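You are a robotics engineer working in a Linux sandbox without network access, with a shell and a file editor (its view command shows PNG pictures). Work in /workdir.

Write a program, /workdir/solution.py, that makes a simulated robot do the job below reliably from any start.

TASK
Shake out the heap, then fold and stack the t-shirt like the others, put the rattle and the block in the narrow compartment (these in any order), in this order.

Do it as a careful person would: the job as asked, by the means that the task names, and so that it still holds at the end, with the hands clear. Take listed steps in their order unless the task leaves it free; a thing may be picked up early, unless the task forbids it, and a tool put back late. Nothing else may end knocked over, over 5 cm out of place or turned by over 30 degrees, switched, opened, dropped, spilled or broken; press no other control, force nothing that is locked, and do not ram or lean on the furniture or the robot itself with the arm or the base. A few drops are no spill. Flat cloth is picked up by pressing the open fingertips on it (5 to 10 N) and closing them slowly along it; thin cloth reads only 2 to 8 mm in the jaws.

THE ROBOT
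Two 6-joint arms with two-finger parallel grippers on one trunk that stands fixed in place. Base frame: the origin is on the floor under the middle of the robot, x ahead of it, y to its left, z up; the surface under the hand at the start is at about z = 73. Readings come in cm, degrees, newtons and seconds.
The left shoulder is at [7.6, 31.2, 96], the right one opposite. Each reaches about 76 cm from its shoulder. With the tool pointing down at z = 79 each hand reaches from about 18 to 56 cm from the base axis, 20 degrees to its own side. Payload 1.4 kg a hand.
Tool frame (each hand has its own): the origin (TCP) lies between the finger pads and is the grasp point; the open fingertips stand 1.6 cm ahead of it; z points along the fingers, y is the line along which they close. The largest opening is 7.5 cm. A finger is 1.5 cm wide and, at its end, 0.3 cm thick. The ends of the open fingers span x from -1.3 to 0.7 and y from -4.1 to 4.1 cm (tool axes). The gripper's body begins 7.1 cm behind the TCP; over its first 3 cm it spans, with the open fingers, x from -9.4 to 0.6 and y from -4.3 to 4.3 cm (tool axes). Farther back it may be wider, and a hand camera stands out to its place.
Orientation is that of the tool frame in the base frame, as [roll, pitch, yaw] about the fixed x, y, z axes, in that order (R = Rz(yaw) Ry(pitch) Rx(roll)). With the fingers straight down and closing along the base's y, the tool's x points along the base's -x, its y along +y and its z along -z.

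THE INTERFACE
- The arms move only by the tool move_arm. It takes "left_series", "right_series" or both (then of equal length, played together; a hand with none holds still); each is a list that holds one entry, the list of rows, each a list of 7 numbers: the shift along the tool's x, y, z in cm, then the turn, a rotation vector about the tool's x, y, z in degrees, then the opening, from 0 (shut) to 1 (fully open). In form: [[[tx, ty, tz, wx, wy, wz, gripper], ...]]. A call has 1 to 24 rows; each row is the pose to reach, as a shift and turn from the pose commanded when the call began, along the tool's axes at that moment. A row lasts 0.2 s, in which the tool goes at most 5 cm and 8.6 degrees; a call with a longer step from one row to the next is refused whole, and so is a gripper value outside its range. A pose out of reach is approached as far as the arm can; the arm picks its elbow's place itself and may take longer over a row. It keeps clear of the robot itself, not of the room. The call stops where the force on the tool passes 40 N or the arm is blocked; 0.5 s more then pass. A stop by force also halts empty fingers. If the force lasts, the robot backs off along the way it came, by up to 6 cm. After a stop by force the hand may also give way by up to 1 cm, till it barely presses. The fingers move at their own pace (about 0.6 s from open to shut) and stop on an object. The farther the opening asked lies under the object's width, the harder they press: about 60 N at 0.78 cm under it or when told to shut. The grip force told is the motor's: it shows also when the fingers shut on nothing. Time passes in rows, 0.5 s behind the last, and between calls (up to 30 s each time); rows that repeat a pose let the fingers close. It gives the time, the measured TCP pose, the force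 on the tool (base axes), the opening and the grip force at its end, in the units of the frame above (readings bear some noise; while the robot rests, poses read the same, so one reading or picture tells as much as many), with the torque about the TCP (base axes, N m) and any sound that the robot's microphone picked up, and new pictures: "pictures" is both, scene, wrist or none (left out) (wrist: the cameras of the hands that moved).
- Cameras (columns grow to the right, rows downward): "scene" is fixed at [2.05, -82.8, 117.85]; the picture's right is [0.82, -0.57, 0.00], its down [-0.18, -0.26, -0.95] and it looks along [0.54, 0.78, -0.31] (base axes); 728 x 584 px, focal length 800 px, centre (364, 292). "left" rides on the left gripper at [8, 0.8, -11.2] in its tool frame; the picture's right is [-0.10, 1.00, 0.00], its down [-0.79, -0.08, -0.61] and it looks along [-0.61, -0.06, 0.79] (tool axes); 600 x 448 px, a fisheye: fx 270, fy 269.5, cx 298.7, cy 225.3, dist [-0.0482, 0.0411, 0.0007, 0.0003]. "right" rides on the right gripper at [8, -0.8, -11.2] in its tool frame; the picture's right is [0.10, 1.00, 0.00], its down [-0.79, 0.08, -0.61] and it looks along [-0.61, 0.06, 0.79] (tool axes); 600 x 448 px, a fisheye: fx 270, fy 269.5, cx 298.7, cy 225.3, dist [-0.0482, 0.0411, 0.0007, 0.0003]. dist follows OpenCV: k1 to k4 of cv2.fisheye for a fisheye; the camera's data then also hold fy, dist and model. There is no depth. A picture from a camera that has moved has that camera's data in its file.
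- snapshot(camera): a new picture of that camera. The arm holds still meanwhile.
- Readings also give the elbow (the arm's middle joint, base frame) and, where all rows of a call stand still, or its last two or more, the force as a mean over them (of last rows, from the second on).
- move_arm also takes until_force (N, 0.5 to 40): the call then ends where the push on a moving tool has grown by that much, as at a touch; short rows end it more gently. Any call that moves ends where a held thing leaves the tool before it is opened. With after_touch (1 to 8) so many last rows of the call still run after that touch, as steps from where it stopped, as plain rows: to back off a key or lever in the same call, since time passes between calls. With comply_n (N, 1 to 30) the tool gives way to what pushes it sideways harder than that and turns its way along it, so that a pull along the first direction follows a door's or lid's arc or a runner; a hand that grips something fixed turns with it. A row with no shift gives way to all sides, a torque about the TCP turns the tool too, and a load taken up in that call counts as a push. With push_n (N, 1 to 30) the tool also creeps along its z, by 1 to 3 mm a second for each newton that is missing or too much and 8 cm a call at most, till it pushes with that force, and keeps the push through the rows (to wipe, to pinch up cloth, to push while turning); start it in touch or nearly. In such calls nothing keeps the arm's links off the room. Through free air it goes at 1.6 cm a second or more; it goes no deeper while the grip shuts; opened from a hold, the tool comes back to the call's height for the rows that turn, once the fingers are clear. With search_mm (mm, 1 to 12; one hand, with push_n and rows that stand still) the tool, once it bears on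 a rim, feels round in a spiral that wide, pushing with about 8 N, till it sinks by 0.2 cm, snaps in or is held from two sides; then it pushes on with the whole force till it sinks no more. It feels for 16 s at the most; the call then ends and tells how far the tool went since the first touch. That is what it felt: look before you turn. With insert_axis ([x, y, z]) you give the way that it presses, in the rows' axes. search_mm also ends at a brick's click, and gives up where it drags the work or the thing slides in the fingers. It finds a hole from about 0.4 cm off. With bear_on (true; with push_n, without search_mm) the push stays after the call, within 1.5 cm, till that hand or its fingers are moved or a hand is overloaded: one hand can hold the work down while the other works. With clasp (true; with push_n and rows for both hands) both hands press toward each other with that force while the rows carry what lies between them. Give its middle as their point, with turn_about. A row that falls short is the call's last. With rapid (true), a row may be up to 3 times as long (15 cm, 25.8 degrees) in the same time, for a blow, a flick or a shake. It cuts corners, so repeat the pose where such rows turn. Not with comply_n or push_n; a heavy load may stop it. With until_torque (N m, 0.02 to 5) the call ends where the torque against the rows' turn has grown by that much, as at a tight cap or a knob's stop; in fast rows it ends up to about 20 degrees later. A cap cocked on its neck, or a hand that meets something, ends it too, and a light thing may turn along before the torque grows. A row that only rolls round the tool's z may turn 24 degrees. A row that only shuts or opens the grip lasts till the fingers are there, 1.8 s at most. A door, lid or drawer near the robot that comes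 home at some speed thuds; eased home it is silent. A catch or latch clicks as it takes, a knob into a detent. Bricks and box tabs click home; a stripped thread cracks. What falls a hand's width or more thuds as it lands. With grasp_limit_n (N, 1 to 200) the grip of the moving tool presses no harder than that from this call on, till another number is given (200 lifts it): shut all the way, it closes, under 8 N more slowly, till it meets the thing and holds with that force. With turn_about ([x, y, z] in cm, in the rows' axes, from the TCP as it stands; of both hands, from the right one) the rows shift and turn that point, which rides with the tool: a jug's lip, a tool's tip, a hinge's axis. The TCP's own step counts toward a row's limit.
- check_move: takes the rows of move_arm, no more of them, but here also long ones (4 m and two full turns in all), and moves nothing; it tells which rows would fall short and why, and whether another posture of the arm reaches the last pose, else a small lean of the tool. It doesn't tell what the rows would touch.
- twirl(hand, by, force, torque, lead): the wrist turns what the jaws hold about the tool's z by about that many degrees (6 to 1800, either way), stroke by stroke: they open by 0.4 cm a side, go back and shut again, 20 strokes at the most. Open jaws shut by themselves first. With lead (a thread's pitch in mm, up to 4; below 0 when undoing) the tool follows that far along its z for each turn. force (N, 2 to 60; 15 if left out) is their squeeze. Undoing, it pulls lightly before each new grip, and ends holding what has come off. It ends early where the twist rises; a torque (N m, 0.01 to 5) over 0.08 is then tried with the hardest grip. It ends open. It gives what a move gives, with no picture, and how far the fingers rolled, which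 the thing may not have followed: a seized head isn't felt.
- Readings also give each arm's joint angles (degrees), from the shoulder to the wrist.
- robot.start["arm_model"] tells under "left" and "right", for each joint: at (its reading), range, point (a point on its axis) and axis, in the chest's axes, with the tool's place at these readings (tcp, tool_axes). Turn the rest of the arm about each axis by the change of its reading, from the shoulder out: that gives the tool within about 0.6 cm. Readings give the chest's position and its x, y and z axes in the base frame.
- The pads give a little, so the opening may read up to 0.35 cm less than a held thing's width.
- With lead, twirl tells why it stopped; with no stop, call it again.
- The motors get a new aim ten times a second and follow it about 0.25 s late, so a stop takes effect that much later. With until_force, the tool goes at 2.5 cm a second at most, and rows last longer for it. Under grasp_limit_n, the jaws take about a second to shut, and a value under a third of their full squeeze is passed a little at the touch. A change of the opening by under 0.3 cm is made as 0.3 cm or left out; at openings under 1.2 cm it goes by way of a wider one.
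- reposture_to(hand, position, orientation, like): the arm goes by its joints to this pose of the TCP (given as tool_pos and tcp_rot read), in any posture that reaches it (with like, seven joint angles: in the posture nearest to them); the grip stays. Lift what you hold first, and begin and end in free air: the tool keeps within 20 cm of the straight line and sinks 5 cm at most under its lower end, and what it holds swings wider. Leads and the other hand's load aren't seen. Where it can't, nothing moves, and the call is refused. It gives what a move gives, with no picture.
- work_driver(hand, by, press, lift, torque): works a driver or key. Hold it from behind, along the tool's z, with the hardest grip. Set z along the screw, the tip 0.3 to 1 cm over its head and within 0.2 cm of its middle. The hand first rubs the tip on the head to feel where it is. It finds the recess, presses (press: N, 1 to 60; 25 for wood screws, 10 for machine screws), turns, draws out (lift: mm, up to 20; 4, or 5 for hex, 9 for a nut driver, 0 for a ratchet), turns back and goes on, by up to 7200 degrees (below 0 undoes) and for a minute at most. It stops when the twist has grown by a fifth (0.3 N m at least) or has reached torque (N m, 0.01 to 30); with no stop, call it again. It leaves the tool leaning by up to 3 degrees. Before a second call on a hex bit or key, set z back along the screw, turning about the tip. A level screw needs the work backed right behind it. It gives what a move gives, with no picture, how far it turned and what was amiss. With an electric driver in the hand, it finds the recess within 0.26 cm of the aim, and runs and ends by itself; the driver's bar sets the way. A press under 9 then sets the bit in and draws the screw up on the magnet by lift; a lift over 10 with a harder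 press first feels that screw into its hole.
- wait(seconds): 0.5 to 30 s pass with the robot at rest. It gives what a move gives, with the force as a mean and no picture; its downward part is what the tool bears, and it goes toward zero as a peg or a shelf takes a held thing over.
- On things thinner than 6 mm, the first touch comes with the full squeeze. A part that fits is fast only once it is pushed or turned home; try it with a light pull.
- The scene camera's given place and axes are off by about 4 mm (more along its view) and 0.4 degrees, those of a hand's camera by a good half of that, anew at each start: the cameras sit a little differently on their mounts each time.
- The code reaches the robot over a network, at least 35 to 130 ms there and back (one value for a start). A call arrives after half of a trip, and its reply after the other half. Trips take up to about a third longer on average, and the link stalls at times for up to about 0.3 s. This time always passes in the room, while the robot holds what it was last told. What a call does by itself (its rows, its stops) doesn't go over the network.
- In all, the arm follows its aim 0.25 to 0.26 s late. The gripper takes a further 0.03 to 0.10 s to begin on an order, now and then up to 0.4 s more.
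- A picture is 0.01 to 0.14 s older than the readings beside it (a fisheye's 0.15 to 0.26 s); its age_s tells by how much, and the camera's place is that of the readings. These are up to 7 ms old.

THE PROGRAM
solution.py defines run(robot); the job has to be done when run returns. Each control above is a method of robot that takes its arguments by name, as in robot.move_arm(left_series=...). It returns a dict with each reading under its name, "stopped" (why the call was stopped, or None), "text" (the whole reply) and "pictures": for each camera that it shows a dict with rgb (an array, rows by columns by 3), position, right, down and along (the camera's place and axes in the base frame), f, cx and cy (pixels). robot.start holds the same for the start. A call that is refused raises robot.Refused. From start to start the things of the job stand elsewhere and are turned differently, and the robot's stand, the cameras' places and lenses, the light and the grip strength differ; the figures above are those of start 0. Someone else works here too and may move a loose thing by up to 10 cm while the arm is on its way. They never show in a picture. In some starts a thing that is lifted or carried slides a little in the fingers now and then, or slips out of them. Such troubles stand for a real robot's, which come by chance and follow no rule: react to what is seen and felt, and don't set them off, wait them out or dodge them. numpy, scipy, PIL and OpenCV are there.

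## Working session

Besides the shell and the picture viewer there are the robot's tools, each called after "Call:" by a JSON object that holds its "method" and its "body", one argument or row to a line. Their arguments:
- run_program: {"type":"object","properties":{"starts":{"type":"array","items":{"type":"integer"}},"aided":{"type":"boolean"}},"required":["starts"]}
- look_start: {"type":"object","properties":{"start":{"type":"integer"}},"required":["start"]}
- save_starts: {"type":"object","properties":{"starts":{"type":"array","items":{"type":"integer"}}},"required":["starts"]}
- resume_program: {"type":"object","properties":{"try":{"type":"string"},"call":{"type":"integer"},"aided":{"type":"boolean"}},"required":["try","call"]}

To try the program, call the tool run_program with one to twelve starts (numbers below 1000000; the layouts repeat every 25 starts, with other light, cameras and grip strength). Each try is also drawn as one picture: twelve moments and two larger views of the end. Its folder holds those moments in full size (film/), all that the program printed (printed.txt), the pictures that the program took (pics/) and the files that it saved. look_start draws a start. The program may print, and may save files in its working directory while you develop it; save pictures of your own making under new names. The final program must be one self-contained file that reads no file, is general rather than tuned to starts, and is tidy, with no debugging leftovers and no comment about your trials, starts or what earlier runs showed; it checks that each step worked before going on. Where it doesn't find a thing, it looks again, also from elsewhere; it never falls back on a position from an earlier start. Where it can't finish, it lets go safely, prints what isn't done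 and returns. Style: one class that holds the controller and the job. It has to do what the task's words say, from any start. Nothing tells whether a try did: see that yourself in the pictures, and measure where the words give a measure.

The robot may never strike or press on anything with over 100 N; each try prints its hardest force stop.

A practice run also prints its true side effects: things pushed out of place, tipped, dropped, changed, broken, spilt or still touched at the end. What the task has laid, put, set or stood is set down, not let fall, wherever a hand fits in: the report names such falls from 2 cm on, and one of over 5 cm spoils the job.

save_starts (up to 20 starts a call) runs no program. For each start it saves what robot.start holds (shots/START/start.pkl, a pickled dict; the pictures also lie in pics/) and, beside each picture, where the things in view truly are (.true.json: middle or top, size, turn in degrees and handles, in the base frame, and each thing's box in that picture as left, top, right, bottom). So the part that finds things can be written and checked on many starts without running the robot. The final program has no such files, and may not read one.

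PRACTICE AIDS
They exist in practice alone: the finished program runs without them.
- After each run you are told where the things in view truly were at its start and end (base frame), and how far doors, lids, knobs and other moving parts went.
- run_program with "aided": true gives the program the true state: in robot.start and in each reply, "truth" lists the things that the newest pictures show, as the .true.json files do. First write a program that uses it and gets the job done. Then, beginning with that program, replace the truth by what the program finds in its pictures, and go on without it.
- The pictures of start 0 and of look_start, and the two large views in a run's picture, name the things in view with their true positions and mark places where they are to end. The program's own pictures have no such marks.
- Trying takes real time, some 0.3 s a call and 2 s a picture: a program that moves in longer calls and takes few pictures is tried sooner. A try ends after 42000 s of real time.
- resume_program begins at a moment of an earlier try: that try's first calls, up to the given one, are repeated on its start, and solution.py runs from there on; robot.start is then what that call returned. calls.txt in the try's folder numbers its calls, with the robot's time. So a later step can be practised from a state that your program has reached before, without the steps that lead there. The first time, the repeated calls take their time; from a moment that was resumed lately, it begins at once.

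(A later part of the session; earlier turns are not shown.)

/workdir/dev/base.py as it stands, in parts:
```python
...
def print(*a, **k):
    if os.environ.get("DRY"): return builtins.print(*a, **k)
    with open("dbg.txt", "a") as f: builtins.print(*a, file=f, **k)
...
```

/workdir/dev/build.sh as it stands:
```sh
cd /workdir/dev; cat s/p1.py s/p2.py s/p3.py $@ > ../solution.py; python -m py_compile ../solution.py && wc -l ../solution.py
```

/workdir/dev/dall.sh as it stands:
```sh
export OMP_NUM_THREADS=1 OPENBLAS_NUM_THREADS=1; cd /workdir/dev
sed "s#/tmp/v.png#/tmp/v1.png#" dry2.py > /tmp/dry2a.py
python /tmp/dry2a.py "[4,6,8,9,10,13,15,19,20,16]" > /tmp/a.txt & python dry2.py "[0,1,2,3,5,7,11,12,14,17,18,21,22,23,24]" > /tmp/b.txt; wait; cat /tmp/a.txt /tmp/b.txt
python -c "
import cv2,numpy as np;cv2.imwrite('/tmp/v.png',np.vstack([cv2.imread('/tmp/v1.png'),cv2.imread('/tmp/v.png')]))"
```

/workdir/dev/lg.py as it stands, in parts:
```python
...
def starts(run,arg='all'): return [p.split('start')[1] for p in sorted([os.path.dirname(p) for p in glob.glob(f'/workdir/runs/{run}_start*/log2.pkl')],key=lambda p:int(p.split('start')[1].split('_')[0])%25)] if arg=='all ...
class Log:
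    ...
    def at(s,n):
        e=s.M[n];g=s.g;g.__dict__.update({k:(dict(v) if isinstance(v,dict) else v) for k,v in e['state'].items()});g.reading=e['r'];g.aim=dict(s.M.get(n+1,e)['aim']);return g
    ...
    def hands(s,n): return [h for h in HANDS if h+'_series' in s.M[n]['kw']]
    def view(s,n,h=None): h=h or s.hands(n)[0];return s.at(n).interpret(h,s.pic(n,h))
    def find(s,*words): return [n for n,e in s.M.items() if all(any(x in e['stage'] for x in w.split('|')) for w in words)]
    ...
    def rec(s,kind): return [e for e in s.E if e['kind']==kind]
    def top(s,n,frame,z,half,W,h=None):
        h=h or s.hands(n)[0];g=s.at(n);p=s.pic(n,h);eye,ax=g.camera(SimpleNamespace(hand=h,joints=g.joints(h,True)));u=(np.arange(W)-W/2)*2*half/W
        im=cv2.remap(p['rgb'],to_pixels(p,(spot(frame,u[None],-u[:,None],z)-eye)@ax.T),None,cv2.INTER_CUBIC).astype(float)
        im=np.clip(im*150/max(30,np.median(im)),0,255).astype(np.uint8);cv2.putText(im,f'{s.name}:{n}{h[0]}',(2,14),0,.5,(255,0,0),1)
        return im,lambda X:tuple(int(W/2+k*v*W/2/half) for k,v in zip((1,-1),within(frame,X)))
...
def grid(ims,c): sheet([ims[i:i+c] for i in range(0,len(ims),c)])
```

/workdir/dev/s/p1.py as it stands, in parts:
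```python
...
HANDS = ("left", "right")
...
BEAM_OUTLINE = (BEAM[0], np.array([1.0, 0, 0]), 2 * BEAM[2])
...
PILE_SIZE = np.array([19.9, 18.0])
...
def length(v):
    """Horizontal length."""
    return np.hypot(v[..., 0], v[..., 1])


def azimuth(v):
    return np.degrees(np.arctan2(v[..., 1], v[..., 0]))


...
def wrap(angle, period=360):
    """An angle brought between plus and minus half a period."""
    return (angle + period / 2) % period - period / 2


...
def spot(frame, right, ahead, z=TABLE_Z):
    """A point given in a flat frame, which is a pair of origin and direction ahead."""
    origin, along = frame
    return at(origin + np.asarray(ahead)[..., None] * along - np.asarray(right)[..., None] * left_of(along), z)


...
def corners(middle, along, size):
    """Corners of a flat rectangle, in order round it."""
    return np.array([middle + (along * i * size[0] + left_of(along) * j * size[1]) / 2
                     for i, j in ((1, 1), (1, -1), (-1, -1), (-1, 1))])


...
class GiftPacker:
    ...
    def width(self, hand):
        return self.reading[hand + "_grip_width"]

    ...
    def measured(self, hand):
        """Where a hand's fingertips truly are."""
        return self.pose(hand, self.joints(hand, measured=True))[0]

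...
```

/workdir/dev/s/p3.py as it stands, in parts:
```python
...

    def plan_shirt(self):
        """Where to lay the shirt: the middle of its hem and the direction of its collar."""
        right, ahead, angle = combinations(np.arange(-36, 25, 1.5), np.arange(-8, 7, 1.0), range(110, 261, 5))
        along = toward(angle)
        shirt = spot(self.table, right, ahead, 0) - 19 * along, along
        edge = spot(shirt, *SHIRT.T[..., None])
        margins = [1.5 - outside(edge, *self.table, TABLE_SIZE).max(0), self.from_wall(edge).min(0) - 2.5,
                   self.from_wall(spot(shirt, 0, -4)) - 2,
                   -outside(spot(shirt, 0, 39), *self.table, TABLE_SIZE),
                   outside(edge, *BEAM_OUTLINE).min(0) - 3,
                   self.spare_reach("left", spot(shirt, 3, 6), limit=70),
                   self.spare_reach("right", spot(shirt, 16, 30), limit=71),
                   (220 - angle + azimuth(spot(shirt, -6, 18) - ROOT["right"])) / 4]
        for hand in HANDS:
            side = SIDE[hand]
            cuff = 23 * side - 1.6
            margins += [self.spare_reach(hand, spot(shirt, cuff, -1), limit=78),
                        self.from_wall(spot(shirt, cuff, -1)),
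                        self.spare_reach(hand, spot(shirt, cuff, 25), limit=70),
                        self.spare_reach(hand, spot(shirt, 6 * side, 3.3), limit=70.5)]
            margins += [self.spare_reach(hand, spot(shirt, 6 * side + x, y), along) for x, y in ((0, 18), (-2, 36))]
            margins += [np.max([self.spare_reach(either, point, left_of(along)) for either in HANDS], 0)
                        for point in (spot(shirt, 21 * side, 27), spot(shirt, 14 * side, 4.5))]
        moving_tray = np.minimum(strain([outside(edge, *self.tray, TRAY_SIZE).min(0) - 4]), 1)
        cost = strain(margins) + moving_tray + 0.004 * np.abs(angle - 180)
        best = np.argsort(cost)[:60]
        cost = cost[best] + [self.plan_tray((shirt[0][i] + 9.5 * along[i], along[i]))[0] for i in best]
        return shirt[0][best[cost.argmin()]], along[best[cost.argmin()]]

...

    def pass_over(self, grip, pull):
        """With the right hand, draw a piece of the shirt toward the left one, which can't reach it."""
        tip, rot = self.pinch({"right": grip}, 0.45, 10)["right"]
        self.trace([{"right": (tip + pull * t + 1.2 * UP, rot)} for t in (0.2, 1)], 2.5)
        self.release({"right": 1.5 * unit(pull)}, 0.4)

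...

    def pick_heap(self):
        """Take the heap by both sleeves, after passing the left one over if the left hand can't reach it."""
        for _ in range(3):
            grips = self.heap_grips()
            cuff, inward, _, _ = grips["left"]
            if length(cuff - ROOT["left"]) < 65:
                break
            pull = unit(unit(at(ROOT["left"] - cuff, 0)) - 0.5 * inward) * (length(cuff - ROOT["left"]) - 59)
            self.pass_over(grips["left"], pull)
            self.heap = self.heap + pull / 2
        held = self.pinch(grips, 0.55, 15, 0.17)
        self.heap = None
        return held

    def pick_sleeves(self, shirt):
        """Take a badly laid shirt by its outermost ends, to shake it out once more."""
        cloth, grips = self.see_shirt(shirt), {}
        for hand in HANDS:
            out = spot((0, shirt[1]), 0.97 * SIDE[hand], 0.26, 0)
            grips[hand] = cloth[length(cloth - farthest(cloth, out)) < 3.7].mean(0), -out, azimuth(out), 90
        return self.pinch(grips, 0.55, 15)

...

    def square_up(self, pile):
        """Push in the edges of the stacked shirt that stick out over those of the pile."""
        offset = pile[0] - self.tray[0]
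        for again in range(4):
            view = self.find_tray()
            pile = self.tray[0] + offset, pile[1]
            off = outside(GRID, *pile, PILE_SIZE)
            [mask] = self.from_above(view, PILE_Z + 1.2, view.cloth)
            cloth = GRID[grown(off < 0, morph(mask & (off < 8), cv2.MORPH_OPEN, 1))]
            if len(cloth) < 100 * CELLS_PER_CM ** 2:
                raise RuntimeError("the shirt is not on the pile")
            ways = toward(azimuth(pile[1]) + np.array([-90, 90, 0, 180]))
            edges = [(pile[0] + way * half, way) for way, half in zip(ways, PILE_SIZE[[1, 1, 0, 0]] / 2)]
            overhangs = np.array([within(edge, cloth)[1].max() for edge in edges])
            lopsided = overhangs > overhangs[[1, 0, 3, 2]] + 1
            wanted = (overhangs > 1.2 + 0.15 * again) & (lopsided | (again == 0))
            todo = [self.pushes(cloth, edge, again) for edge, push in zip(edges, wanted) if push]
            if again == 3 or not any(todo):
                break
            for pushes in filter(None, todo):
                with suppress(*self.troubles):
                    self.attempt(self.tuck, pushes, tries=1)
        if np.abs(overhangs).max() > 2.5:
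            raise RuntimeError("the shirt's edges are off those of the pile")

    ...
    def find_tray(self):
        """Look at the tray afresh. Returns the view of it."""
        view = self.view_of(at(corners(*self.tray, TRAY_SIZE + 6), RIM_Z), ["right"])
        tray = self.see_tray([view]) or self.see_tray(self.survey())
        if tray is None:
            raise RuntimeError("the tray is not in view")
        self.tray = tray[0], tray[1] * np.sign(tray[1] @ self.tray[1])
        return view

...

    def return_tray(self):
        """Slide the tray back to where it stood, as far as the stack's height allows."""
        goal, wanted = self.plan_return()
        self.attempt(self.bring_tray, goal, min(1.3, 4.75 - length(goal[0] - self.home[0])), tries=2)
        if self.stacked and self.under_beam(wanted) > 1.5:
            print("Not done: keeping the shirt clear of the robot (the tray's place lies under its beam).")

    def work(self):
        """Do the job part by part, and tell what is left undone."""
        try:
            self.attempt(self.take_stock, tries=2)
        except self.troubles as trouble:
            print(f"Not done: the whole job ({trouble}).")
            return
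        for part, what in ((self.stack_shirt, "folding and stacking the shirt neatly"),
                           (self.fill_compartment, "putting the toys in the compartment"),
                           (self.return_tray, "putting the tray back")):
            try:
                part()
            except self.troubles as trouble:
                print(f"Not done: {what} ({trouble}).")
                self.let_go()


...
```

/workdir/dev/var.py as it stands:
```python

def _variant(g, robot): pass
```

```bash
cd /workdir/dev; timeout 560 bash dall.sh 2>&1 | cut -c1-230 | tail -40
```

```text
4 a 225 T 386+19 toys 4 fold=4/10,g5.3 stack=20/30,g5.3 lay=12:51/5:20 
6 a 220 T 439+20 toys 5 fold=5/10,g5.1 stack=0/10,g4.9 lay=6:48/0:17 
8 a 215 T 423+20 toys 4 fold=5/10,g4.7 stack=0/5,g5.4 lay=6:48/0:17 
9 a 220 T 420+20 toys 5 fold=5/10,g5.4 stack=0/5,g5.5 lay=0:42/0:17 
10 a 225 T 420+20 toys 4 fold=5/10,g5.2 stack=5/10,g3.5 lay=6:47/0:6 
13 a 225 T 391+19 toys 4 fold=5/10,g5.1 stack=0/25,g5.1 lay=6:44/0:29 
15 a 225 T 399+20 toys 4 fold=5/10,g5.2 stack=5/15,g4.2 lay=6:47/0:14 
19 a 225 T 420+21 toys 4 fold=5/10,g5.2 stack=5/10,g4.7 lay=5:47/0:14 
20 a 215 T 419+22 toys 4 fold=4/10,g5.1 stack=0/5,g5.4 lay=6:48/0:17 
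16 a 180 T 387+20 toys 4 fold=0/0,g7.5 stack=0/0,g7.8 lay=6:40/15:34 
0 a 170 T 432+21 toys 6 fold=0/0,g7.1 stack=0/0,g8.0 lay=0:34/12:24 
1 a 170 T 422+21 toys 6 fold=0/0,g7.1 stack=0/0,g7.1 lay=3:38/0:30 
2 a 180 T 437+21 toys 6 fold=0/0,g7.5 stack=0/0,g7.8 lay=0:33/11:24 
3 a 180 T 426+20 toys 5 fold=0/0,g7.8 stack=0/0,g7.5 lay=0:34/11:24 
5 a 180 T 430+22 toys 6 fold=0/0,g7.5 stack=0/0,g7.8 lay=0:34/0:34 
7 a 180 T 434+22 toys 6 fold=0/0,g7.5 stack=0/0,g7.8 lay=0:34/0:34 
11 a 175 T 407+22 toys 6 fold=0/0,g7.7 stack=0/0,g7.7 lay=0:34/12:23 
12 a 175 T 412+23 toys 5 fold=0/0,g7.6 stack=0/0,g7.9 lay=0:34/12:23 
14 a 180 T 428+23 toys 6 fold=0/0,g7.8 stack=0/0,g7.5 lay=0:34/0:34 
17 a 170 T 411+21 toys 5 fold=0/0,g7.9 stack=0/0,g7.1 lay=0:34/0:30 
18 a 180 T 421+21 toys 4 fold=0/0,g7.7 stack=0/0,g7.5 lay=0:34/0:34 
21 a 180 T 428+21 toys 6 fold=0/0,g7.5 stack=0/0,g7.8 lay=0:34/0:33 
22 a 180 T 414+20 toys 5 fold=0/0,g7.5 stack=0/0,g7.8 lay=0:34/12:23 
23 a 170 T 408+20 toys 5 fold=4/0,g6.9 stack=0/0,g7.9 lay=0:34/0:34 
24 a 180 T 417+21 toys 4 fold=0/0,g7.5 stack=0/0,g7.8 lay=0:33/0:34 
```

```bash
cd /workdir/dev; bash build.sh wrap.py var.py
```

```text
1747 ../solution.py
```

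Call:
{"method": "run_program", "body": {
  "starts": [431,434,456,459,481,484,429,440,444,445],
  "aided": true
}}

```text
start 431: the program ran to its end; ended at 418 s after 225 calls; force stops 0; side effects: none; picture: runs/038_start431/film.png
truly, at the start (base frame, cm): green baby t-shirt middle [41.0, -31.5, 75.3], its own corners (two of the hem, then the upper outer ends) [[33.8, -25.9, 73.2], [33.7, -35.0, 74.5], [37.7, -41.3, 74.1], [46.6, -22.3, 73.1]], the middle of its top edge [45.2, -41.9, 74.5], 24% lying open; rattle middle [58.0, 2.8, 74.6], turned -12.0 degrees; narrow compartment top [24.0, -61.8, 73.6], turned -144.0 degrees; block middle [43.2, -11.3, 74.9], turned -13.0 degrees; folded baby t-shirt middle [13.3, -47.6, 76.6], turned -143.0 degrees; folded baby t-shirt middle [13.9, -47.7, 74.6], turned -145.0 degrees; wooden gift tray middle [16.5, -51.3, 74.3], turned -144.0 degrees
truly, at the end (base frame, cm): green baby t-shirt middle [15.3, -51.4, 78.9], its own corners (two of the hem, then the upper outer ends) [[19.9, -57.7, 78.6], [14.8, -54.3, 79.1], [17.9, -56.2, 79.2], [16.9, -56.8, 78.2]], the middle of its top edge [16.7, -61.6, 77.2], 30% lying open; rattle middle [16.3, -69.0, 75.2], turned -167.0 degrees; narrow compartment top [20.0, -68.2, 73.6], turned -167.0 degrees; block middle [25.9, -66.4, 75.5], turned -78.0 degrees; folded baby t-shirt middle [15.7, -51.0, 76.6], turned -166.0 degrees; folded baby t-shirt middle [16.2, -50.8, 74.6], turned -169.0 degrees; wooden gift tray middle [17.2, -55.6, 74.3], turned -167.0 degrees
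truly, parts that move: light switch rocker turns from -7 (shut) to 7 (open) degrees: -7 at the start, -7 to -7 on the way, -7 at the end

start 434: the program ran to its end; ended at 462 s after 247 calls; force stops 0; side effects: baby tee is still touched; picture: runs/038_start434/film.png
truly, at the start (base frame, cm): green baby t-shirt middle [49.6, -5.7, 75.3], its own corners (two of the hem, then the upper outer ends) [[43.4, 1.0, 73.2], [41.9, -8.0, 74.5], [44.8, -14.9, 74.1], [56.6, 2.4, 73.1]], the middle of its top edge [52.1, -16.7, 74.5], 24% lying open; rattle middle [67.6, 14.9, 74.6], turned -97.0 degrees; narrow compartment top [30.0, -47.1, 73.6], turned -138.0 degrees; block middle [51.2, 21.8, 74.9], turned 148.0 degrees; folded baby t-shirt middle [18.0, -34.1, 76.6], turned -137.0 degrees; folded baby t-shirt middle [18.7, -34.1, 74.6], turned -140.0 degrees; wooden gift tray middle [21.5, -37.5, 74.3], turned -138.0 degrees
truly, at the end (base frame, cm): green baby t-shirt middle [25.4, -32.2, 79.0], its own corners (two of the hem, then the upper outer ends) [[27.9, -37.0, 78.4], [22.1, -39.0, 78.8], [28.3, -38.6, 78.8], [25.3, -38.3, 78.9]], the middle of its top edge [29.0, -41.9, 77.9], 30% lying open; rattle middle [26.1, -51.5, 75.2], turned 17.0 degrees; narrow compartment top [29.7, -50.2, 73.6], turned -163.0 degrees; block middle [35.8, -48.6, 75.5], turned 32.0 degrees; folded baby t-shirt middle [24.6, -32.8, 76.6], turned -161.0 degrees; folded baby t-shirt middle [24.6, -33.2, 74.6], turned -165.0 degrees; wooden gift tray middle [26.0, -37.9, 74.3], turned -163.0 degrees
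truly, parts that move: light switch rocker turns from -7 (shut) to 7 (open) degrees: -7 at the start, -7 to -7 on the way, -7 at the end

start 456: the program ran to its end; ended at 451 s after 239 calls; force stops 0; side effects: baby tee is still touched; picture: runs/038_start456/film.png
truly, at the start (base frame, cm): green baby t-shirt middle [41.0, -31.5, 75.3], its own corners (two of the hem, then the upper outer ends) [[33.8, -25.9, 73.2], [33.7, -35.0, 74.5], [37.7, -41.3, 74.1], [46.6, -22.3, 73.1]], the middle of its top edge [45.2, -41.9, 74.5], 24% lying open; rattle middle [58.0, 2.8, 74.6], turned -12.0 degrees; narrow compartment top [24.0, -61.8, 73.6], turned -144.0 degrees; block middle [43.2, -11.3, 74.9], turned -13.0 degrees; folded baby t-shirt middle [13.3, -47.6, 76.6], turned -143.0 degrees; folded baby t-shirt middle [13.9, -47.7, 74.6], turned -145.0 degrees; wooden gift tray middle [16.5, -51.3, 74.3], turned -144.0 degrees
truly, at the end (base frame, cm): green baby t-shirt middle [16.0, -50.8, 79.3], its own corners (two of the hem, then the upper outer ends) [[18.9, -54.4, 78.2], [16.7, -52.8, 78.3], [21.1, -55.7, 79.4], [15.8, -58.6, 77.8]], the middle of its top edge [17.9, -61.6, 76.7], 28% lying open; rattle middle [16.5, -68.8, 75.2], turned -167.0 degrees; narrow compartment top [20.2, -68.2, 73.6], turned -168.0 degrees; block middle [26.4, -66.0, 75.5], turned -78.0 degrees; folded baby t-shirt middle [16.0, -51.0, 76.6], turned -166.0 degrees; folded baby t-shirt middle [16.5, -50.8, 74.6], turned -169.0 degrees; wooden gift tray middle [17.5, -55.7, 74.3], turned -168.0 degrees
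truly, parts that move: light switch rocker turns from -7 (shut) to 7 (open) degrees: -7 at the start, -7 to -7 on the way, -7 at the end
Not done: keeping the shirt clear of the robot (the tray's place lies under its beam).

start 459: the program ran to its end; ended at 433 s after 238 calls; force stops 0; side effects: none; picture: runs/038_start459/film.png
truly, at the start (base frame, cm): green baby t-shirt middle [49.6, -5.7, 75.3], its own corners (two of the hem, then the upper outer ends) [[43.4, 1.0, 73.2], [41.9, -8.0, 74.5], [44.8, -14.9, 74.1], [56.6, 2.4, 73.1]], the middle of its top edge [52.1, -16.7, 74.5], 24% lying open; rattle middle [67.6, 14.9, 74.6], turned -97.0 degrees; narrow compartment top [30.0, -47.1, 73.6], turned -138.0 degrees; block middle [51.2, 21.8, 74.9], turned 148.0 degrees; folded baby t-shirt middle [18.0, -34.1, 76.6], turned -137.0 degrees; folded baby t-shirt middle [18.7, -34.1, 74.6], turned -140.0 degrees; wooden gift tray middle [21.5, -37.5, 74.3], turned -138.0 degrees
truly, at the end (base frame, cm): green baby t-shirt middle [48.2, -7.3, 73.6], its own corners (two of the hem, then the upper outer ends) [[29.4, 2.8, 74.3], [53.6, -1.8, 73.4], [55.1, -30.7, 74.4], [53.6, 12.2, 73.4]], the middle of its top edge [62.0, -8.8, 73.8], 62% lying open; rattle middle [25.7, -51.8, 75.2], turned -165.0 degrees; narrow compartment top [29.7, -50.4, 73.6], turned -165.0 degrees; block middle [35.8, -48.8, 75.5], turned 45.0 degrees; folded baby t-shirt middle [24.6, -33.4, 76.6], turned -163.0 degrees; folded baby t-shirt middle [24.9, -33.3, 74.6], turned -166.0 degrees; wooden gift tray middle [26.2, -38.0, 74.3], turned -165.0 degrees
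truly, parts that move: light switch rocker turns from -7 (shut) to 7 (open) degrees: -7 at the start, -7 to -7 on the way, -7 at the end
Trouble in spread: the shirt does not lie open.
Trouble in spread: the shirt does not lie open.
Trouble in spread: the shirt does not lie open.
Not done: folding and stacking the shirt neatly (the shirt does not lie open).

start 481: the program ran to its end; ended at 527 s after 285 calls; force stops 0; side effects: gift tray was pushed out of place; picture: runs/038_start481/film.png
truly, at the start (base frame, cm): green baby t-shirt middle [41.0, -31.5, 75.3], its own corners (two of the hem, then the upper outer ends) [[33.8, -25.9, 73.2], [33.7, -35.0, 74.5], [37.7, -41.3, 74.1], [46.6, -22.3, 73.1]], the middle of its top edge [45.2, -41.9, 74.5], 24% lying open; rattle middle [58.0, 2.8, 74.6], turned -12.0 degrees; narrow compartment top [24.0, -61.8, 73.6], turned -144.0 degrees; block middle [43.2, -11.3, 74.9], turned -13.0 degrees; folded baby t-shirt middle [13.3, -47.6, 76.6], turned -143.0 degrees; folded baby t-shirt middle [13.9, -47.7, 74.6], turned -145.0 degrees; wooden gift tray middle [16.5, -51.3, 74.3], turned -144.0 degrees
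truly, at the end (base frame, cm): green baby t-shirt middle [11.9, -56.5, 78.7], its own corners (two of the hem, then the upper outer ends) [[18.3, -57.0, 79.1], [15.1, -66.3, 78.2], [15.0, -58.0, 79.1], [19.1, -58.8, 78.9]], the middle of its top edge [20.3, -61.5, 77.3], 32% lying open; rattle middle [26.7, -65.6, 75.2], turned -115.0 degrees; narrow compartment top [28.5, -62.1, 73.6], turned -115.0 degrees; block middle [30.9, -56.4, 75.5], turned -25.0 degrees; folded baby t-shirt middle [12.0, -54.9, 76.6], turned -114.0 degrees; folded baby t-shirt middle [13.2, -54.4, 74.6], turned -116.0 degrees; wooden gift tray middle [16.8, -56.6, 74.3], turned -115.0 degrees
truly, parts that move: light switch rocker turns from -7 (shut) to 7 (open) degrees: -7 at the start, -7 to -7 on the way, -7 at the end
Trouble in bring tray: the tray did not get to its place.

start 484: the program ran to its end; ended at 567 s after 313 calls; force stops 0; side effects: baby tee is still touched; picture: runs/038_start484/film.png
truly, at the start (base frame, cm): green baby t-shirt middle [49.6, -5.7, 75.3], its own corners (two of the hem, then the upper outer ends) [[43.4, 1.0, 73.2], [41.9, -8.0, 74.5], [44.8, -14.9, 74.1], [56.6, 2.4, 73.1]], the middle of its top edge [52.1, -16.7, 74.5], 24% lying open; rattle middle [67.6, 14.9, 74.6], turned -97.0 degrees; narrow compartment top [30.0, -47.1, 73.6], turned -138.0 degrees; block middle [51.2, 21.8, 74.9], turned 148.0 degrees; folded baby t-shirt middle [18.0, -34.1, 76.6], turned -137.0 degrees; folded baby t-shirt middle [18.7, -34.1, 74.6], turned -140.0 degrees; wooden gift tray middle [21.5, -37.5, 74.3], turned -138.0 degrees
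truly, at the end (base frame, cm): green baby t-shirt middle [24.0, -31.2, 79.1], its own corners (two of the hem, then the upper outer ends) [[23.7, -32.6, 78.4], [22.4, -33.7, 78.6], [27.3, -37.6, 77.8], [24.2, -34.5, 78.9]], the middle of its top edge [27.6, -41.9, 78.8], 30% lying open; rattle middle [25.0, -51.4, 75.2], turned 16.0 degrees; narrow compartment top [29.1, -50.5, 73.6], turned -164.0 degrees; block middle [34.8, -48.3, 75.5], turned 31.0 degrees; folded baby t-shirt middle [23.7, -32.7, 76.6], turned -163.0 degrees; folded baby t-shirt middle [24.2, -33.4, 74.6], turned -166.0 degrees; wooden gift tray middle [25.6, -38.1, 74.3], turned -164.0 degrees
truly, parts that move: light switch rocker turns from -7 (shut) to 7 (open) degrees: -7 at the start, -7 to -7 on the way, -7 at the end
Trouble in bring tray: the tray did not get to its place.

start 429: the program ran to its end; ended at 367 s after 192 calls; force stops 0; side effects: none; picture: runs/038_start429/film.png
truly, at the start (base frame, cm): green baby t-shirt middle [35.3, -29.8, 75.3], its own corners (two of the hem, then the upper outer ends) [[26.6, -27.1, 73.2], [29.8, -35.7, 74.5], [35.8, -40.2, 74.1], [37.2, -19.2, 73.1]], the middle of its top edge [43.0, -38.0, 74.5], 24% lying open; rattle middle [70.5, -25.7, 74.6], turned -153.0 degrees; narrow compartment top [28.3, -63.4, 73.6], turned -127.0 degrees; block middle [71.0, 4.4, 74.9], turned -92.0 degrees; folded baby t-shirt middle [14.0, -53.0, 76.6], turned -126.0 degrees; folded baby t-shirt middle [14.9, -52.7, 74.6], turned -128.0 degrees; wooden gift tray middle [18.1, -55.7, 74.3], turned -127.0 degrees
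truly, at the end (base frame, cm): green baby t-shirt middle [13.3, -57.6, 79.1], its own corners (two of the hem, then the upper outer ends) [[20.2, -59.9, 78.7], [17.5, -63.3, 78.4], [18.8, -56.0, 80.3], [13.2, -54.3, 79.2]], the middle of its top edge [22.1, -61.1, 77.9], 27% lying open; rattle middle [29.6, -67.6, 75.2], turned 69.0 degrees; narrow compartment top [30.7, -63.6, 73.6], turned -111.0 degrees; block middle [33.0, -58.1, 75.5], turned 159.0 degrees; folded baby t-shirt middle [14.0, -57.7, 76.6], turned -110.0 degrees; folded baby t-shirt middle [14.8, -57.1, 74.6], turned -112.0 degrees; wooden gift tray middle [18.7, -59.0, 74.3], turned -111.0 degrees
truly, parts that move: light switch rocker turns from -7 (shut) to 7 (open) degrees: -7 at the start, -7 to -7 on the way, -7 at the end

start 440: the program ran to its end; ended at 422 s after 216 calls; force stops 0; side effects: none; picture: runs/038_start440/film.png
truly, at the start (base frame, cm): green baby t-shirt middle [34.4, -34.5, 75.3], its own corners (two of the hem, then the upper outer ends) [[25.5, -32.8, 73.2], [29.6, -40.9, 74.5], [36.1, -44.7, 74.1], [35.2, -23.7, 73.1]], the middle of its top edge [43.0, -41.8, 74.5], 24% lying open; rattle middle [63.1, -6.3, 74.6], turned -94.0 degrees; narrow compartment top [21.3, -71.4, 73.6], turned -111.0 degrees; block middle [51.4, 4.5, 74.9], turned -53.0 degrees
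truly, at the end (base frame, cm): green baby t-shirt middle [5.6, -64.1, 79.2], its own corners (two of the hem, then the upper outer ends) [[12.3, -62.8, 79.5], [10.6, -65.8, 79.1], [11.6, -66.7, 78.3], [3.8, -60.1, 78.8]], the middle of its top edge [15.4, -64.9, 78.3], 27% lying open; rattle middle [22.2, -73.1, 75.2], turned 70.0 degrees; narrow compartment top [22.7, -71.1, 73.6], turned -111.0 degrees; block middle [24.7, -64.2, 75.5], turned -110.0 degrees
truly, parts that move: light switch rocker turns from -7 (shut) to 7 (open) degrees: -7 at the start, -7 to -7 on the way, -7 at the end

start 444: the program ran to its end; ended at 427 s after 213 calls; force stops 0; side effects: none; picture: runs/038_start444/film.png
truly, at the start (base frame, cm): green baby t-shirt middle [36.6, -39.6, 75.3], its own corners (two of the hem, then the upper outer ends) [[29.1, -34.4, 73.2], [29.5, -43.5, 74.5], [33.9, -49.6, 74.1], [41.6, -30.1, 73.1]], the middle of its top edge [41.4, -49.7, 74.5], 24% lying open; rattle middle [66.1, -15.3, 74.6], turned -34.0 degrees; narrow compartment top [21.3, -74.3, 73.6], turned -120.0 degrees; block middle [41.0, -12.0, 74.9], turned -97.0 degrees; folded baby t-shirt middle [5.8, -65.7, 76.6], turned -119.0 degrees; folded baby t-shirt middle [6.7, -65.2, 74.6], turned -122.0 degrees; wooden gift tray middle [10.2, -67.8, 74.3], turned -120.0 degrees
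truly, at the end (base frame, cm): green baby t-shirt middle [6.3, -65.6, 79.0], its own corners (two of the hem, then the upper outer ends) [[11.6, -68.6, 78.5], [7.9, -72.3, 79.2], [12.0, -65.9, 79.9], [11.0, -71.3, 77.8]], the middle of its top edge [14.7, -70.6, 76.9], 28% lying open; rattle middle [20.6, -77.5, 75.2], turned -117.0 degrees; narrow compartment top [22.1, -74.5, 73.6], turned -120.0 degrees; block middle [24.8, -69.2, 75.5], turned -121.0 degrees; folded baby t-shirt middle [5.7, -65.6, 76.6], turned -118.0 degrees
truly, parts that move: light switch rocker turns from -7 (shut) to 7 (open) degrees: -7 at the start, -7 to -7 on the way, -7 at the end

start 445: the program ran to its end; ended at 446 s after 218 calls; force stops 0; side effects: none; picture: runs/038_start445/film.png
truly, at the start (base frame, cm): green baby t-shirt middle [42.9, -33.2, 75.3], its own corners (two of the hem, then the upper outer ends) [[35.5, -27.9, 73.2], [35.9, -37.1, 74.5], [40.1, -43.2, 74.1], [48.1, -23.8, 73.1]], the middle of its top edge [47.6, -43.4, 74.5], 24% lying open; rattle middle [58.5, -16.2, 74.6], turned -109.0 degrees; narrow compartment top [22.1, -68.9, 73.6], turned -159.0 degrees; block middle [53.3, 7.6, 74.9], turned 27.0 degrees; folded baby t-shirt middle [15.4, -52.5, 76.6], turned -158.0 degrees; folded baby t-shirt middle [15.8, -52.5, 74.6], turned -160.0 degrees; wooden gift tray middle [17.5, -56.9, 74.3], turned -159.0 degrees
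truly, at the end (base frame, cm): green baby t-shirt middle [16.2, -55.9, 79.4], its own corners (two of the hem, then the upper outer ends) [[26.3, -57.7, 77.7], [17.5, -61.9, 78.5], [21.5, -56.6, 79.5], [14.3, -61.8, 79.1]], the middle of its top edge [20.2, -64.8, 78.8], 25% lying open; rattle middle [20.4, -73.8, 75.2], turned 22.0 degrees; narrow compartment top [23.3, -72.9, 73.6], turned -158.0 degrees; block middle [28.7, -69.7, 75.5], turned -53.0 degrees; folded baby t-shirt middle [16.3, -56.5, 76.6], turned -157.0 degrees; folded baby t-shirt middle [16.7, -56.6, 74.6], turned -160.0 degrees; wooden gift tray middle [18.5, -60.9, 74.3], turned -158.0 degrees
truly, parts that move: light switch rocker turns from -7 (shut) to 7 (open) degrees: -7 at the start, -7 to -7 on the way, -7 at the end
Trouble in make room: a move was stopped: stopped in row 4 (right hand): the held thing left the tool; the commanded pose is now the measured one.
```

```bash
cd /workdir; cp dev/final_035.py solution.py; md5sum solution.py
```

```text
fbc3e84031be1265f0b950ed2a4fd5a0  solution.py
```

```bash
cd /workdir/dev; cat > f459.py <<'E'
from lg import *
L=Log('038','459');plan=L.rec('plan_shirt')[0]['out'];ims=[]
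for n in L.find('look'):
    st=L.M[n]['stage']
    if any(k in st for k in ('smooth','pick_heap','pick_sleeves')):
        im,P=L.top(n,(spot(plan,0,19),plan[1]),73.5,36,400);cv2.putText(im,st[0],(2,30),0,.5,(255,0,0),1)
        for e in L.rec('pinch'):
            if n<e['n']<n+14:
                for h,g in e['args'][0].items(): cv2.circle(im,P(g[0]),4,(255,0,0),1)
        ims.append(im);print(n,st,'glare %.0f'%L.view(n).glare)
for e in L.rec('pinch'): print(e['n'],e['stage'],[L.M[e['n']]['r'][h+'_grip_width'] for h in HANDS])
grid(ims,4)
E
python f459.py
```

```text
31 ['pick_heap', 'heap_grips', 'see_cloth', 'view_of', 'look'] glare 0
45 ['smooth', 'see_shirt', 'see_cloth', 'view_of', 'look'] glare 0
57 ['smooth', 'see_shirt', 'see_cloth', 'view_of', 'look'] glare 0
62 ['pick_sleeves', 'see_shirt', 'see_cloth', 'view_of', 'look'] glare 0
78 ['smooth', 'see_shirt', 'see_cloth', 'view_of', 'look'] glare 0
90 ['smooth', 'see_shirt', 'see_cloth', 'view_of', 'look'] glare 0
95 ['pick_sleeves', 'see_shirt', 'see_cloth', 'view_of', 'look'] glare 0
111 ['smooth', 'see_shirt', 'see_cloth', 'view_of', 'look'] glare 0
123 ['smooth', 'see_shirt', 'see_cloth', 'view_of', 'look'] glare 0
37 ['pick_heap'] [0.16, 0.28]
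69 ['pick_sleeves'] [0.2, 0.16]
102 ['pick_sleeves'] [0.18, 0.28]
```

View /tmp/v.png

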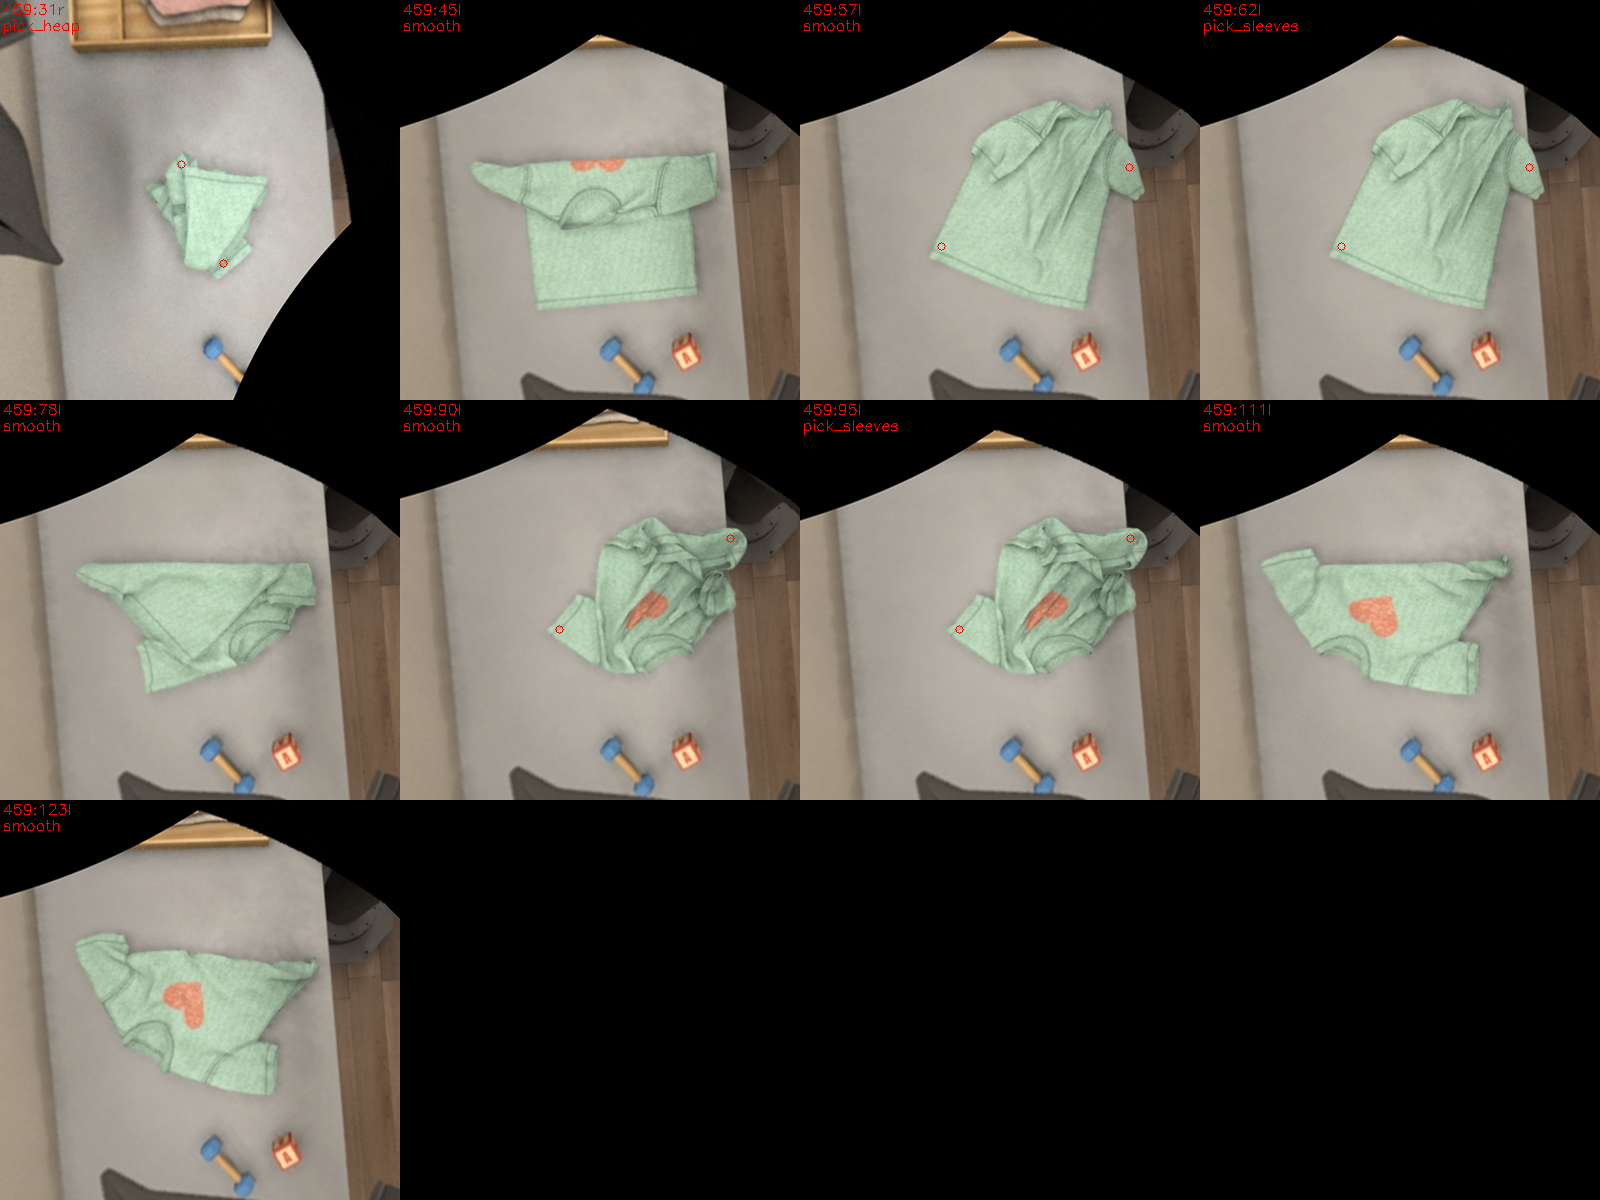

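```bash
cd /workdir/dev; cat > f459b.py <<'E'
from lg import *
rows=[]
for run in ('032','033','034','038'):
  for s in starts(run):
    L=Log(run,s);plan=L.rec('plan_shirt')[0]['out']
    lo=[n for n in L.find('pick_heap','lower') if 'right' in L.hands(n) and 'pass_over' not in L.M[n]['stage']][0];g=L.at(lo);z0=g.measured('right')[2]
    fl=[n for n in L.find('lower','fold') if 'right' in L.hands(n)];zf=[L.at(n).measured('right')[2] for n in fl]
    B=L.find('brush');B=[n for n in B if n<B[0]+11 and L.hands(n)==['right']]
    zs=[L.at(n).measured('right')[2] for n in B[:6:2]]
    A=[e for e in L.rec('align') if 'smooth' in e['stage']]
    turn_=wrap(azimuth(A[1]['out'][1])-azimuth(A[0]['out'][1])) if len(A)>1 else np.nan
    rows.append((np.median(zf) if zf else np.nan,z0,run,s,int(s)%25,np.array(zs),turn_,len(A),len(L.find('pick_sleeves','lower'))))
for r in sorted(rows,key=lambda r:r[1]): print('zfold %.2f zheap %.2f %s %s L%d start z %s turned %.1f aligns %d re %d'%r)
E
python f459b.py
```

```text
zfold 73.17 zheap 72.87 032 137 L12 start z [75.2 75.5 75.2] turned -0.6 aligns 3 re 0
zfold 73.37 zheap 72.96 033 141 L16 start z [75.  75.3 75.1] turned -1.4 aligns 2 re 0
zfold 73.33 zheap 72.98 032 143 L18 start z [75.3 75.3 74.9] turned -2.5 aligns 2 re 0
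zfold 73.35 zheap 73.02 033 202 L2 start z [75.1 75.3 75.1] turned -0.2 aligns 2 re 1
zfold nan zheap 73.03 038 459 L9 start z [75.2 75.3 75.1] turned 10.3 aligns 6 re 4
zfold 73.23 zheap 73.03 038 484 L9 start z [75.5 75.4 75.3] turned -2.4 aligns 3 re 0
zfold 73.24 zheap 73.04 032 135 L10 start z [75.1 75.3 75. ] turned -1.8 aligns 2 re 0
zfold 73.28 zheap 73.04 038 434 L9 start z [75.  75.3 75. ] turned -2.1 aligns 2 re 0
zfold 73.24 zheap 73.06 033 159 L9 start z [75.  75.3 75.1] turned -3.8 aligns 2 re 0
zfold 73.40 zheap 73.07 033 153 L3 start z [75.2 75.3 75.1] turned -2.7 aligns 2 re 0
zfold 73.49 zheap 73.08 034 168 L18 start z [75.1 75.4 75.1] turned -0.8 aligns 2 re 0
zfold 73.51 zheap 73.08 033 150 L0 start z [75.1 75.3 75.1] turned -0.8 aligns 2 re 0
zfold 73.48 zheap 73.08 034 162 L12 start z [75.3 75.3 75. ] turned -2.2 aligns 2 re 0
zfold 73.46 zheap 73.13 032 149 L24 start z [75.2 75.2 75.2] turned -3.5 aligns 2 re 0
zfold 73.64 zheap 73.13 032 130 L5 start z [75.2 75.3 75.1] turned -2.5 aligns 2 re 0
zfold 73.40 zheap 73.16 033 138 L13 start z [75.1 75.3 74.9] turned -2.3 aligns 2 re 0
zfold 73.55 zheap 73.17 032 132 L7 start z [75.1 75.2 75.3] turned -2.0 aligns 2 re 0
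zfold 73.62 zheap 73.18 034 171 L21 start z [75.2 75.5 75.2] turned -1.9 aligns 2 re 0
zfold 73.39 zheap 73.20 034 166 L16 start z [75.  75.4 74.7] turned -5.0 aligns 2 re 0
zfold 73.25 zheap 73.23 038 481 L6 start z [75.2 75.5 75.2] turned -2.6 aligns 2 re 0
zfold 73.37 zheap 73.24 033 146 L21 start z [75.1 75.2 75.1] turned -2.4 aligns 2 re 0
zfold 73.35 zheap 73.24 032 129 L4 start z [75.3 75.4 75. ] turned -3.5 aligns 2 re 0
zfold 73.32 zheap 73.24 038 456 L6 start z [75.1 75.3 74.9] turned -2.9 aligns 2 re 0
zfold 73.59 zheap 73.24 034 167 L17 start z [75.2 75.4 75.2] turned -0.7 aligns 2 re 0
zfold 73.45 zheap 73.25 038 445 L20 start z [75.2 75.4 75. ] turned -3.2 aligns 2 re 0
zfold 73.42 zheap 73.26 032 142 L17 start z [75.1 75.6 75.1] turned -2.4 aligns 2 re 1
zfold 73.39 zheap 73.26 034 170 L20 start z [75.1 75.4 75.1] turned 0.4 aligns 2 re 0
zfold 73.44 zheap 73.26 033 145 L20 start z [75.1 75.2 74.9] turned -0.0 aligns 2 re 0
zfold 73.37 zheap 73.26 033 131 L6 start z [75.3 75.5 75.1] turned -3.8 aligns 3 re 0
zfold 73.43 zheap 73.29 034 163 L13 start z [75.  75.5 74.9] turned -3.3 aligns 2 re 0
zfold 73.17 zheap 73.29 038 440 L15 start z [75.1 75.7 75.4] turned -2.9 aligns 2 re 0
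zfold 73.37 zheap 73.31 038 431 L6 start z [75.2 75.4 74.9] turned -5.4 aligns 2 re 0
zfold 73.64 zheap 73.32 034 164 L14 start z [75.2 75.2 75.4] turned -2.8 aligns 2 re 0
zfold 73.64 zheap 73.35 032 139 L14 start z [75.2 75.4 75.4] turned -1.1 aligns 2 re 0
zfold 73.52 zheap 73.37 038 429 L4 start z [75.1 75.3 75.1] turned -4.0 aligns 2 re 0
zfold 73.42 zheap 73.38 034 160 L10 start z [75.1 75.4 74.9] turned 1.8 aligns 2 re 0
zfold 73.40 zheap 73.38 034 165 L15 start z [75.1 75.5 75. ] turned -2.3 aligns 2 re 0
zfold 73.46 zheap 73.41 034 161 L11 start z [75.  75.2 75.3] turned -1.7 aligns 2 re 0
zfold 73.65 zheap 73.45 032 136 L11 start z [75.2 75.2 75.3] turned -1.0 aligns 2 re 0
zfold 73.24 zheap 73.45 032 140 L15 start z [75.2 75.4 74.9] turned -2.8 aligns 2 re 0
zfold 73.33 zheap 73.48 033 158 L8 start z [74.9 75.2 75. ] turned -1.2 aligns 2 re 0
zfold 73.29 zheap 73.53 038 444 L19 start z [75.2 75.5 75. ] turned -2.9 aligns 2 re 0
zfold 73.51 zheap 73.56 033 169 L19 start z [75.1 75.3 74.9] turned -6.2 aligns 2 re 0
zfold 73.73 zheap 73.58 032 148 L23 start z [75.2 75.2 75. ] turned -5.1 aligns 2 re 0
zfold 73.68 zheap 73.62 034 173 L23 start z [75.2 75.2 75.2] turned -1.9 aligns 2 re 0
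zfold 73.80 zheap 73.77 033 151 L1 start z [75.2 75.3 75.1] turned -2.3 aligns 2 re 0
```

```bash
cd /workdir/dev; cat > bv.py <<'E'
from lg import *
run=sys.argv[1];rows=[]
for s in starts(run,sys.argv[2]):
    L=Log(run,s);V=L.find('return_tray','look');home=next(e['state']['tray'] for n,e in L.M.items() if e['stage'][:1]!=['take_stock'] and e['state']['tray'] is not None)
    row=[]
    for n in (L.find('square_up','look')[:1]+V[:1]+V[-1:]) if L.find('square_up') else []:
        t=L.at(min(n+1,max(L.M))).tray if n<max(L.M) else [e for e in L.rec('see_tray')][-1]['out']
        e=[e for e in L.rec('see_tray') if e['n']>=n][0]['out'];t=e[0],e[1]*np.sign(e[1]@t[1])
        im,P=L.top(n,t,79,22,330)
        cv2.polylines(im,[np.int32([P(c) for c in corners(spot(t,0,-4.9),t[1],PILE_SIZE)])],True,(255,255,0),1)
        cv2.polylines(im,[np.int32([P(c) for c in corners(*BEAM_OUTLINE)])],True,(255,0,255),1);row.append(im)
    rows+=row
    print(s,'tucks',len([n for n in L.find('tuck') if L.M[n]['stage'][-1]=='tuck']),[('%.1f/%.0f'%(length(e['out'][0]-home[0]),wrap(azimuth(e['out'][1])-azimuth(home[1]),180))) for e in L.rec('see_tray') if 'return_tray' in e['stage'] and e['out']])
grid(rows,6)
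E
python bv.py 038 431,456,481,434,484,429
```

```text
431 tucks 2 ['23.1/44', '5.8/-21', '4.2/-23']
456 tucks 0 ['22.4/43', '5.4/-21', '4.1/-22', '4.5/-23']
481 tucks 3 ['22.4/43', '5.4/30', '5.5/29', '5.2/29', '5.2/29', '5.1/29', '5.1/30', '5.1/29', '4.8/28']
434 tucks 2 ['16.9/37', '4.8/-24', '4.4/-25', '4.4/-25', '4.4/-25']
484 tucks 2 ['16.8/37', '4.7/-25', '4.1/-25', '4.0/-25', '4.2/-26', '4.0/-26', '4.0/-26', '4.1/-26', '4.0/-26', '4.0/-26']
429 tucks 0 ['21.7/26', '3.4/16']
```

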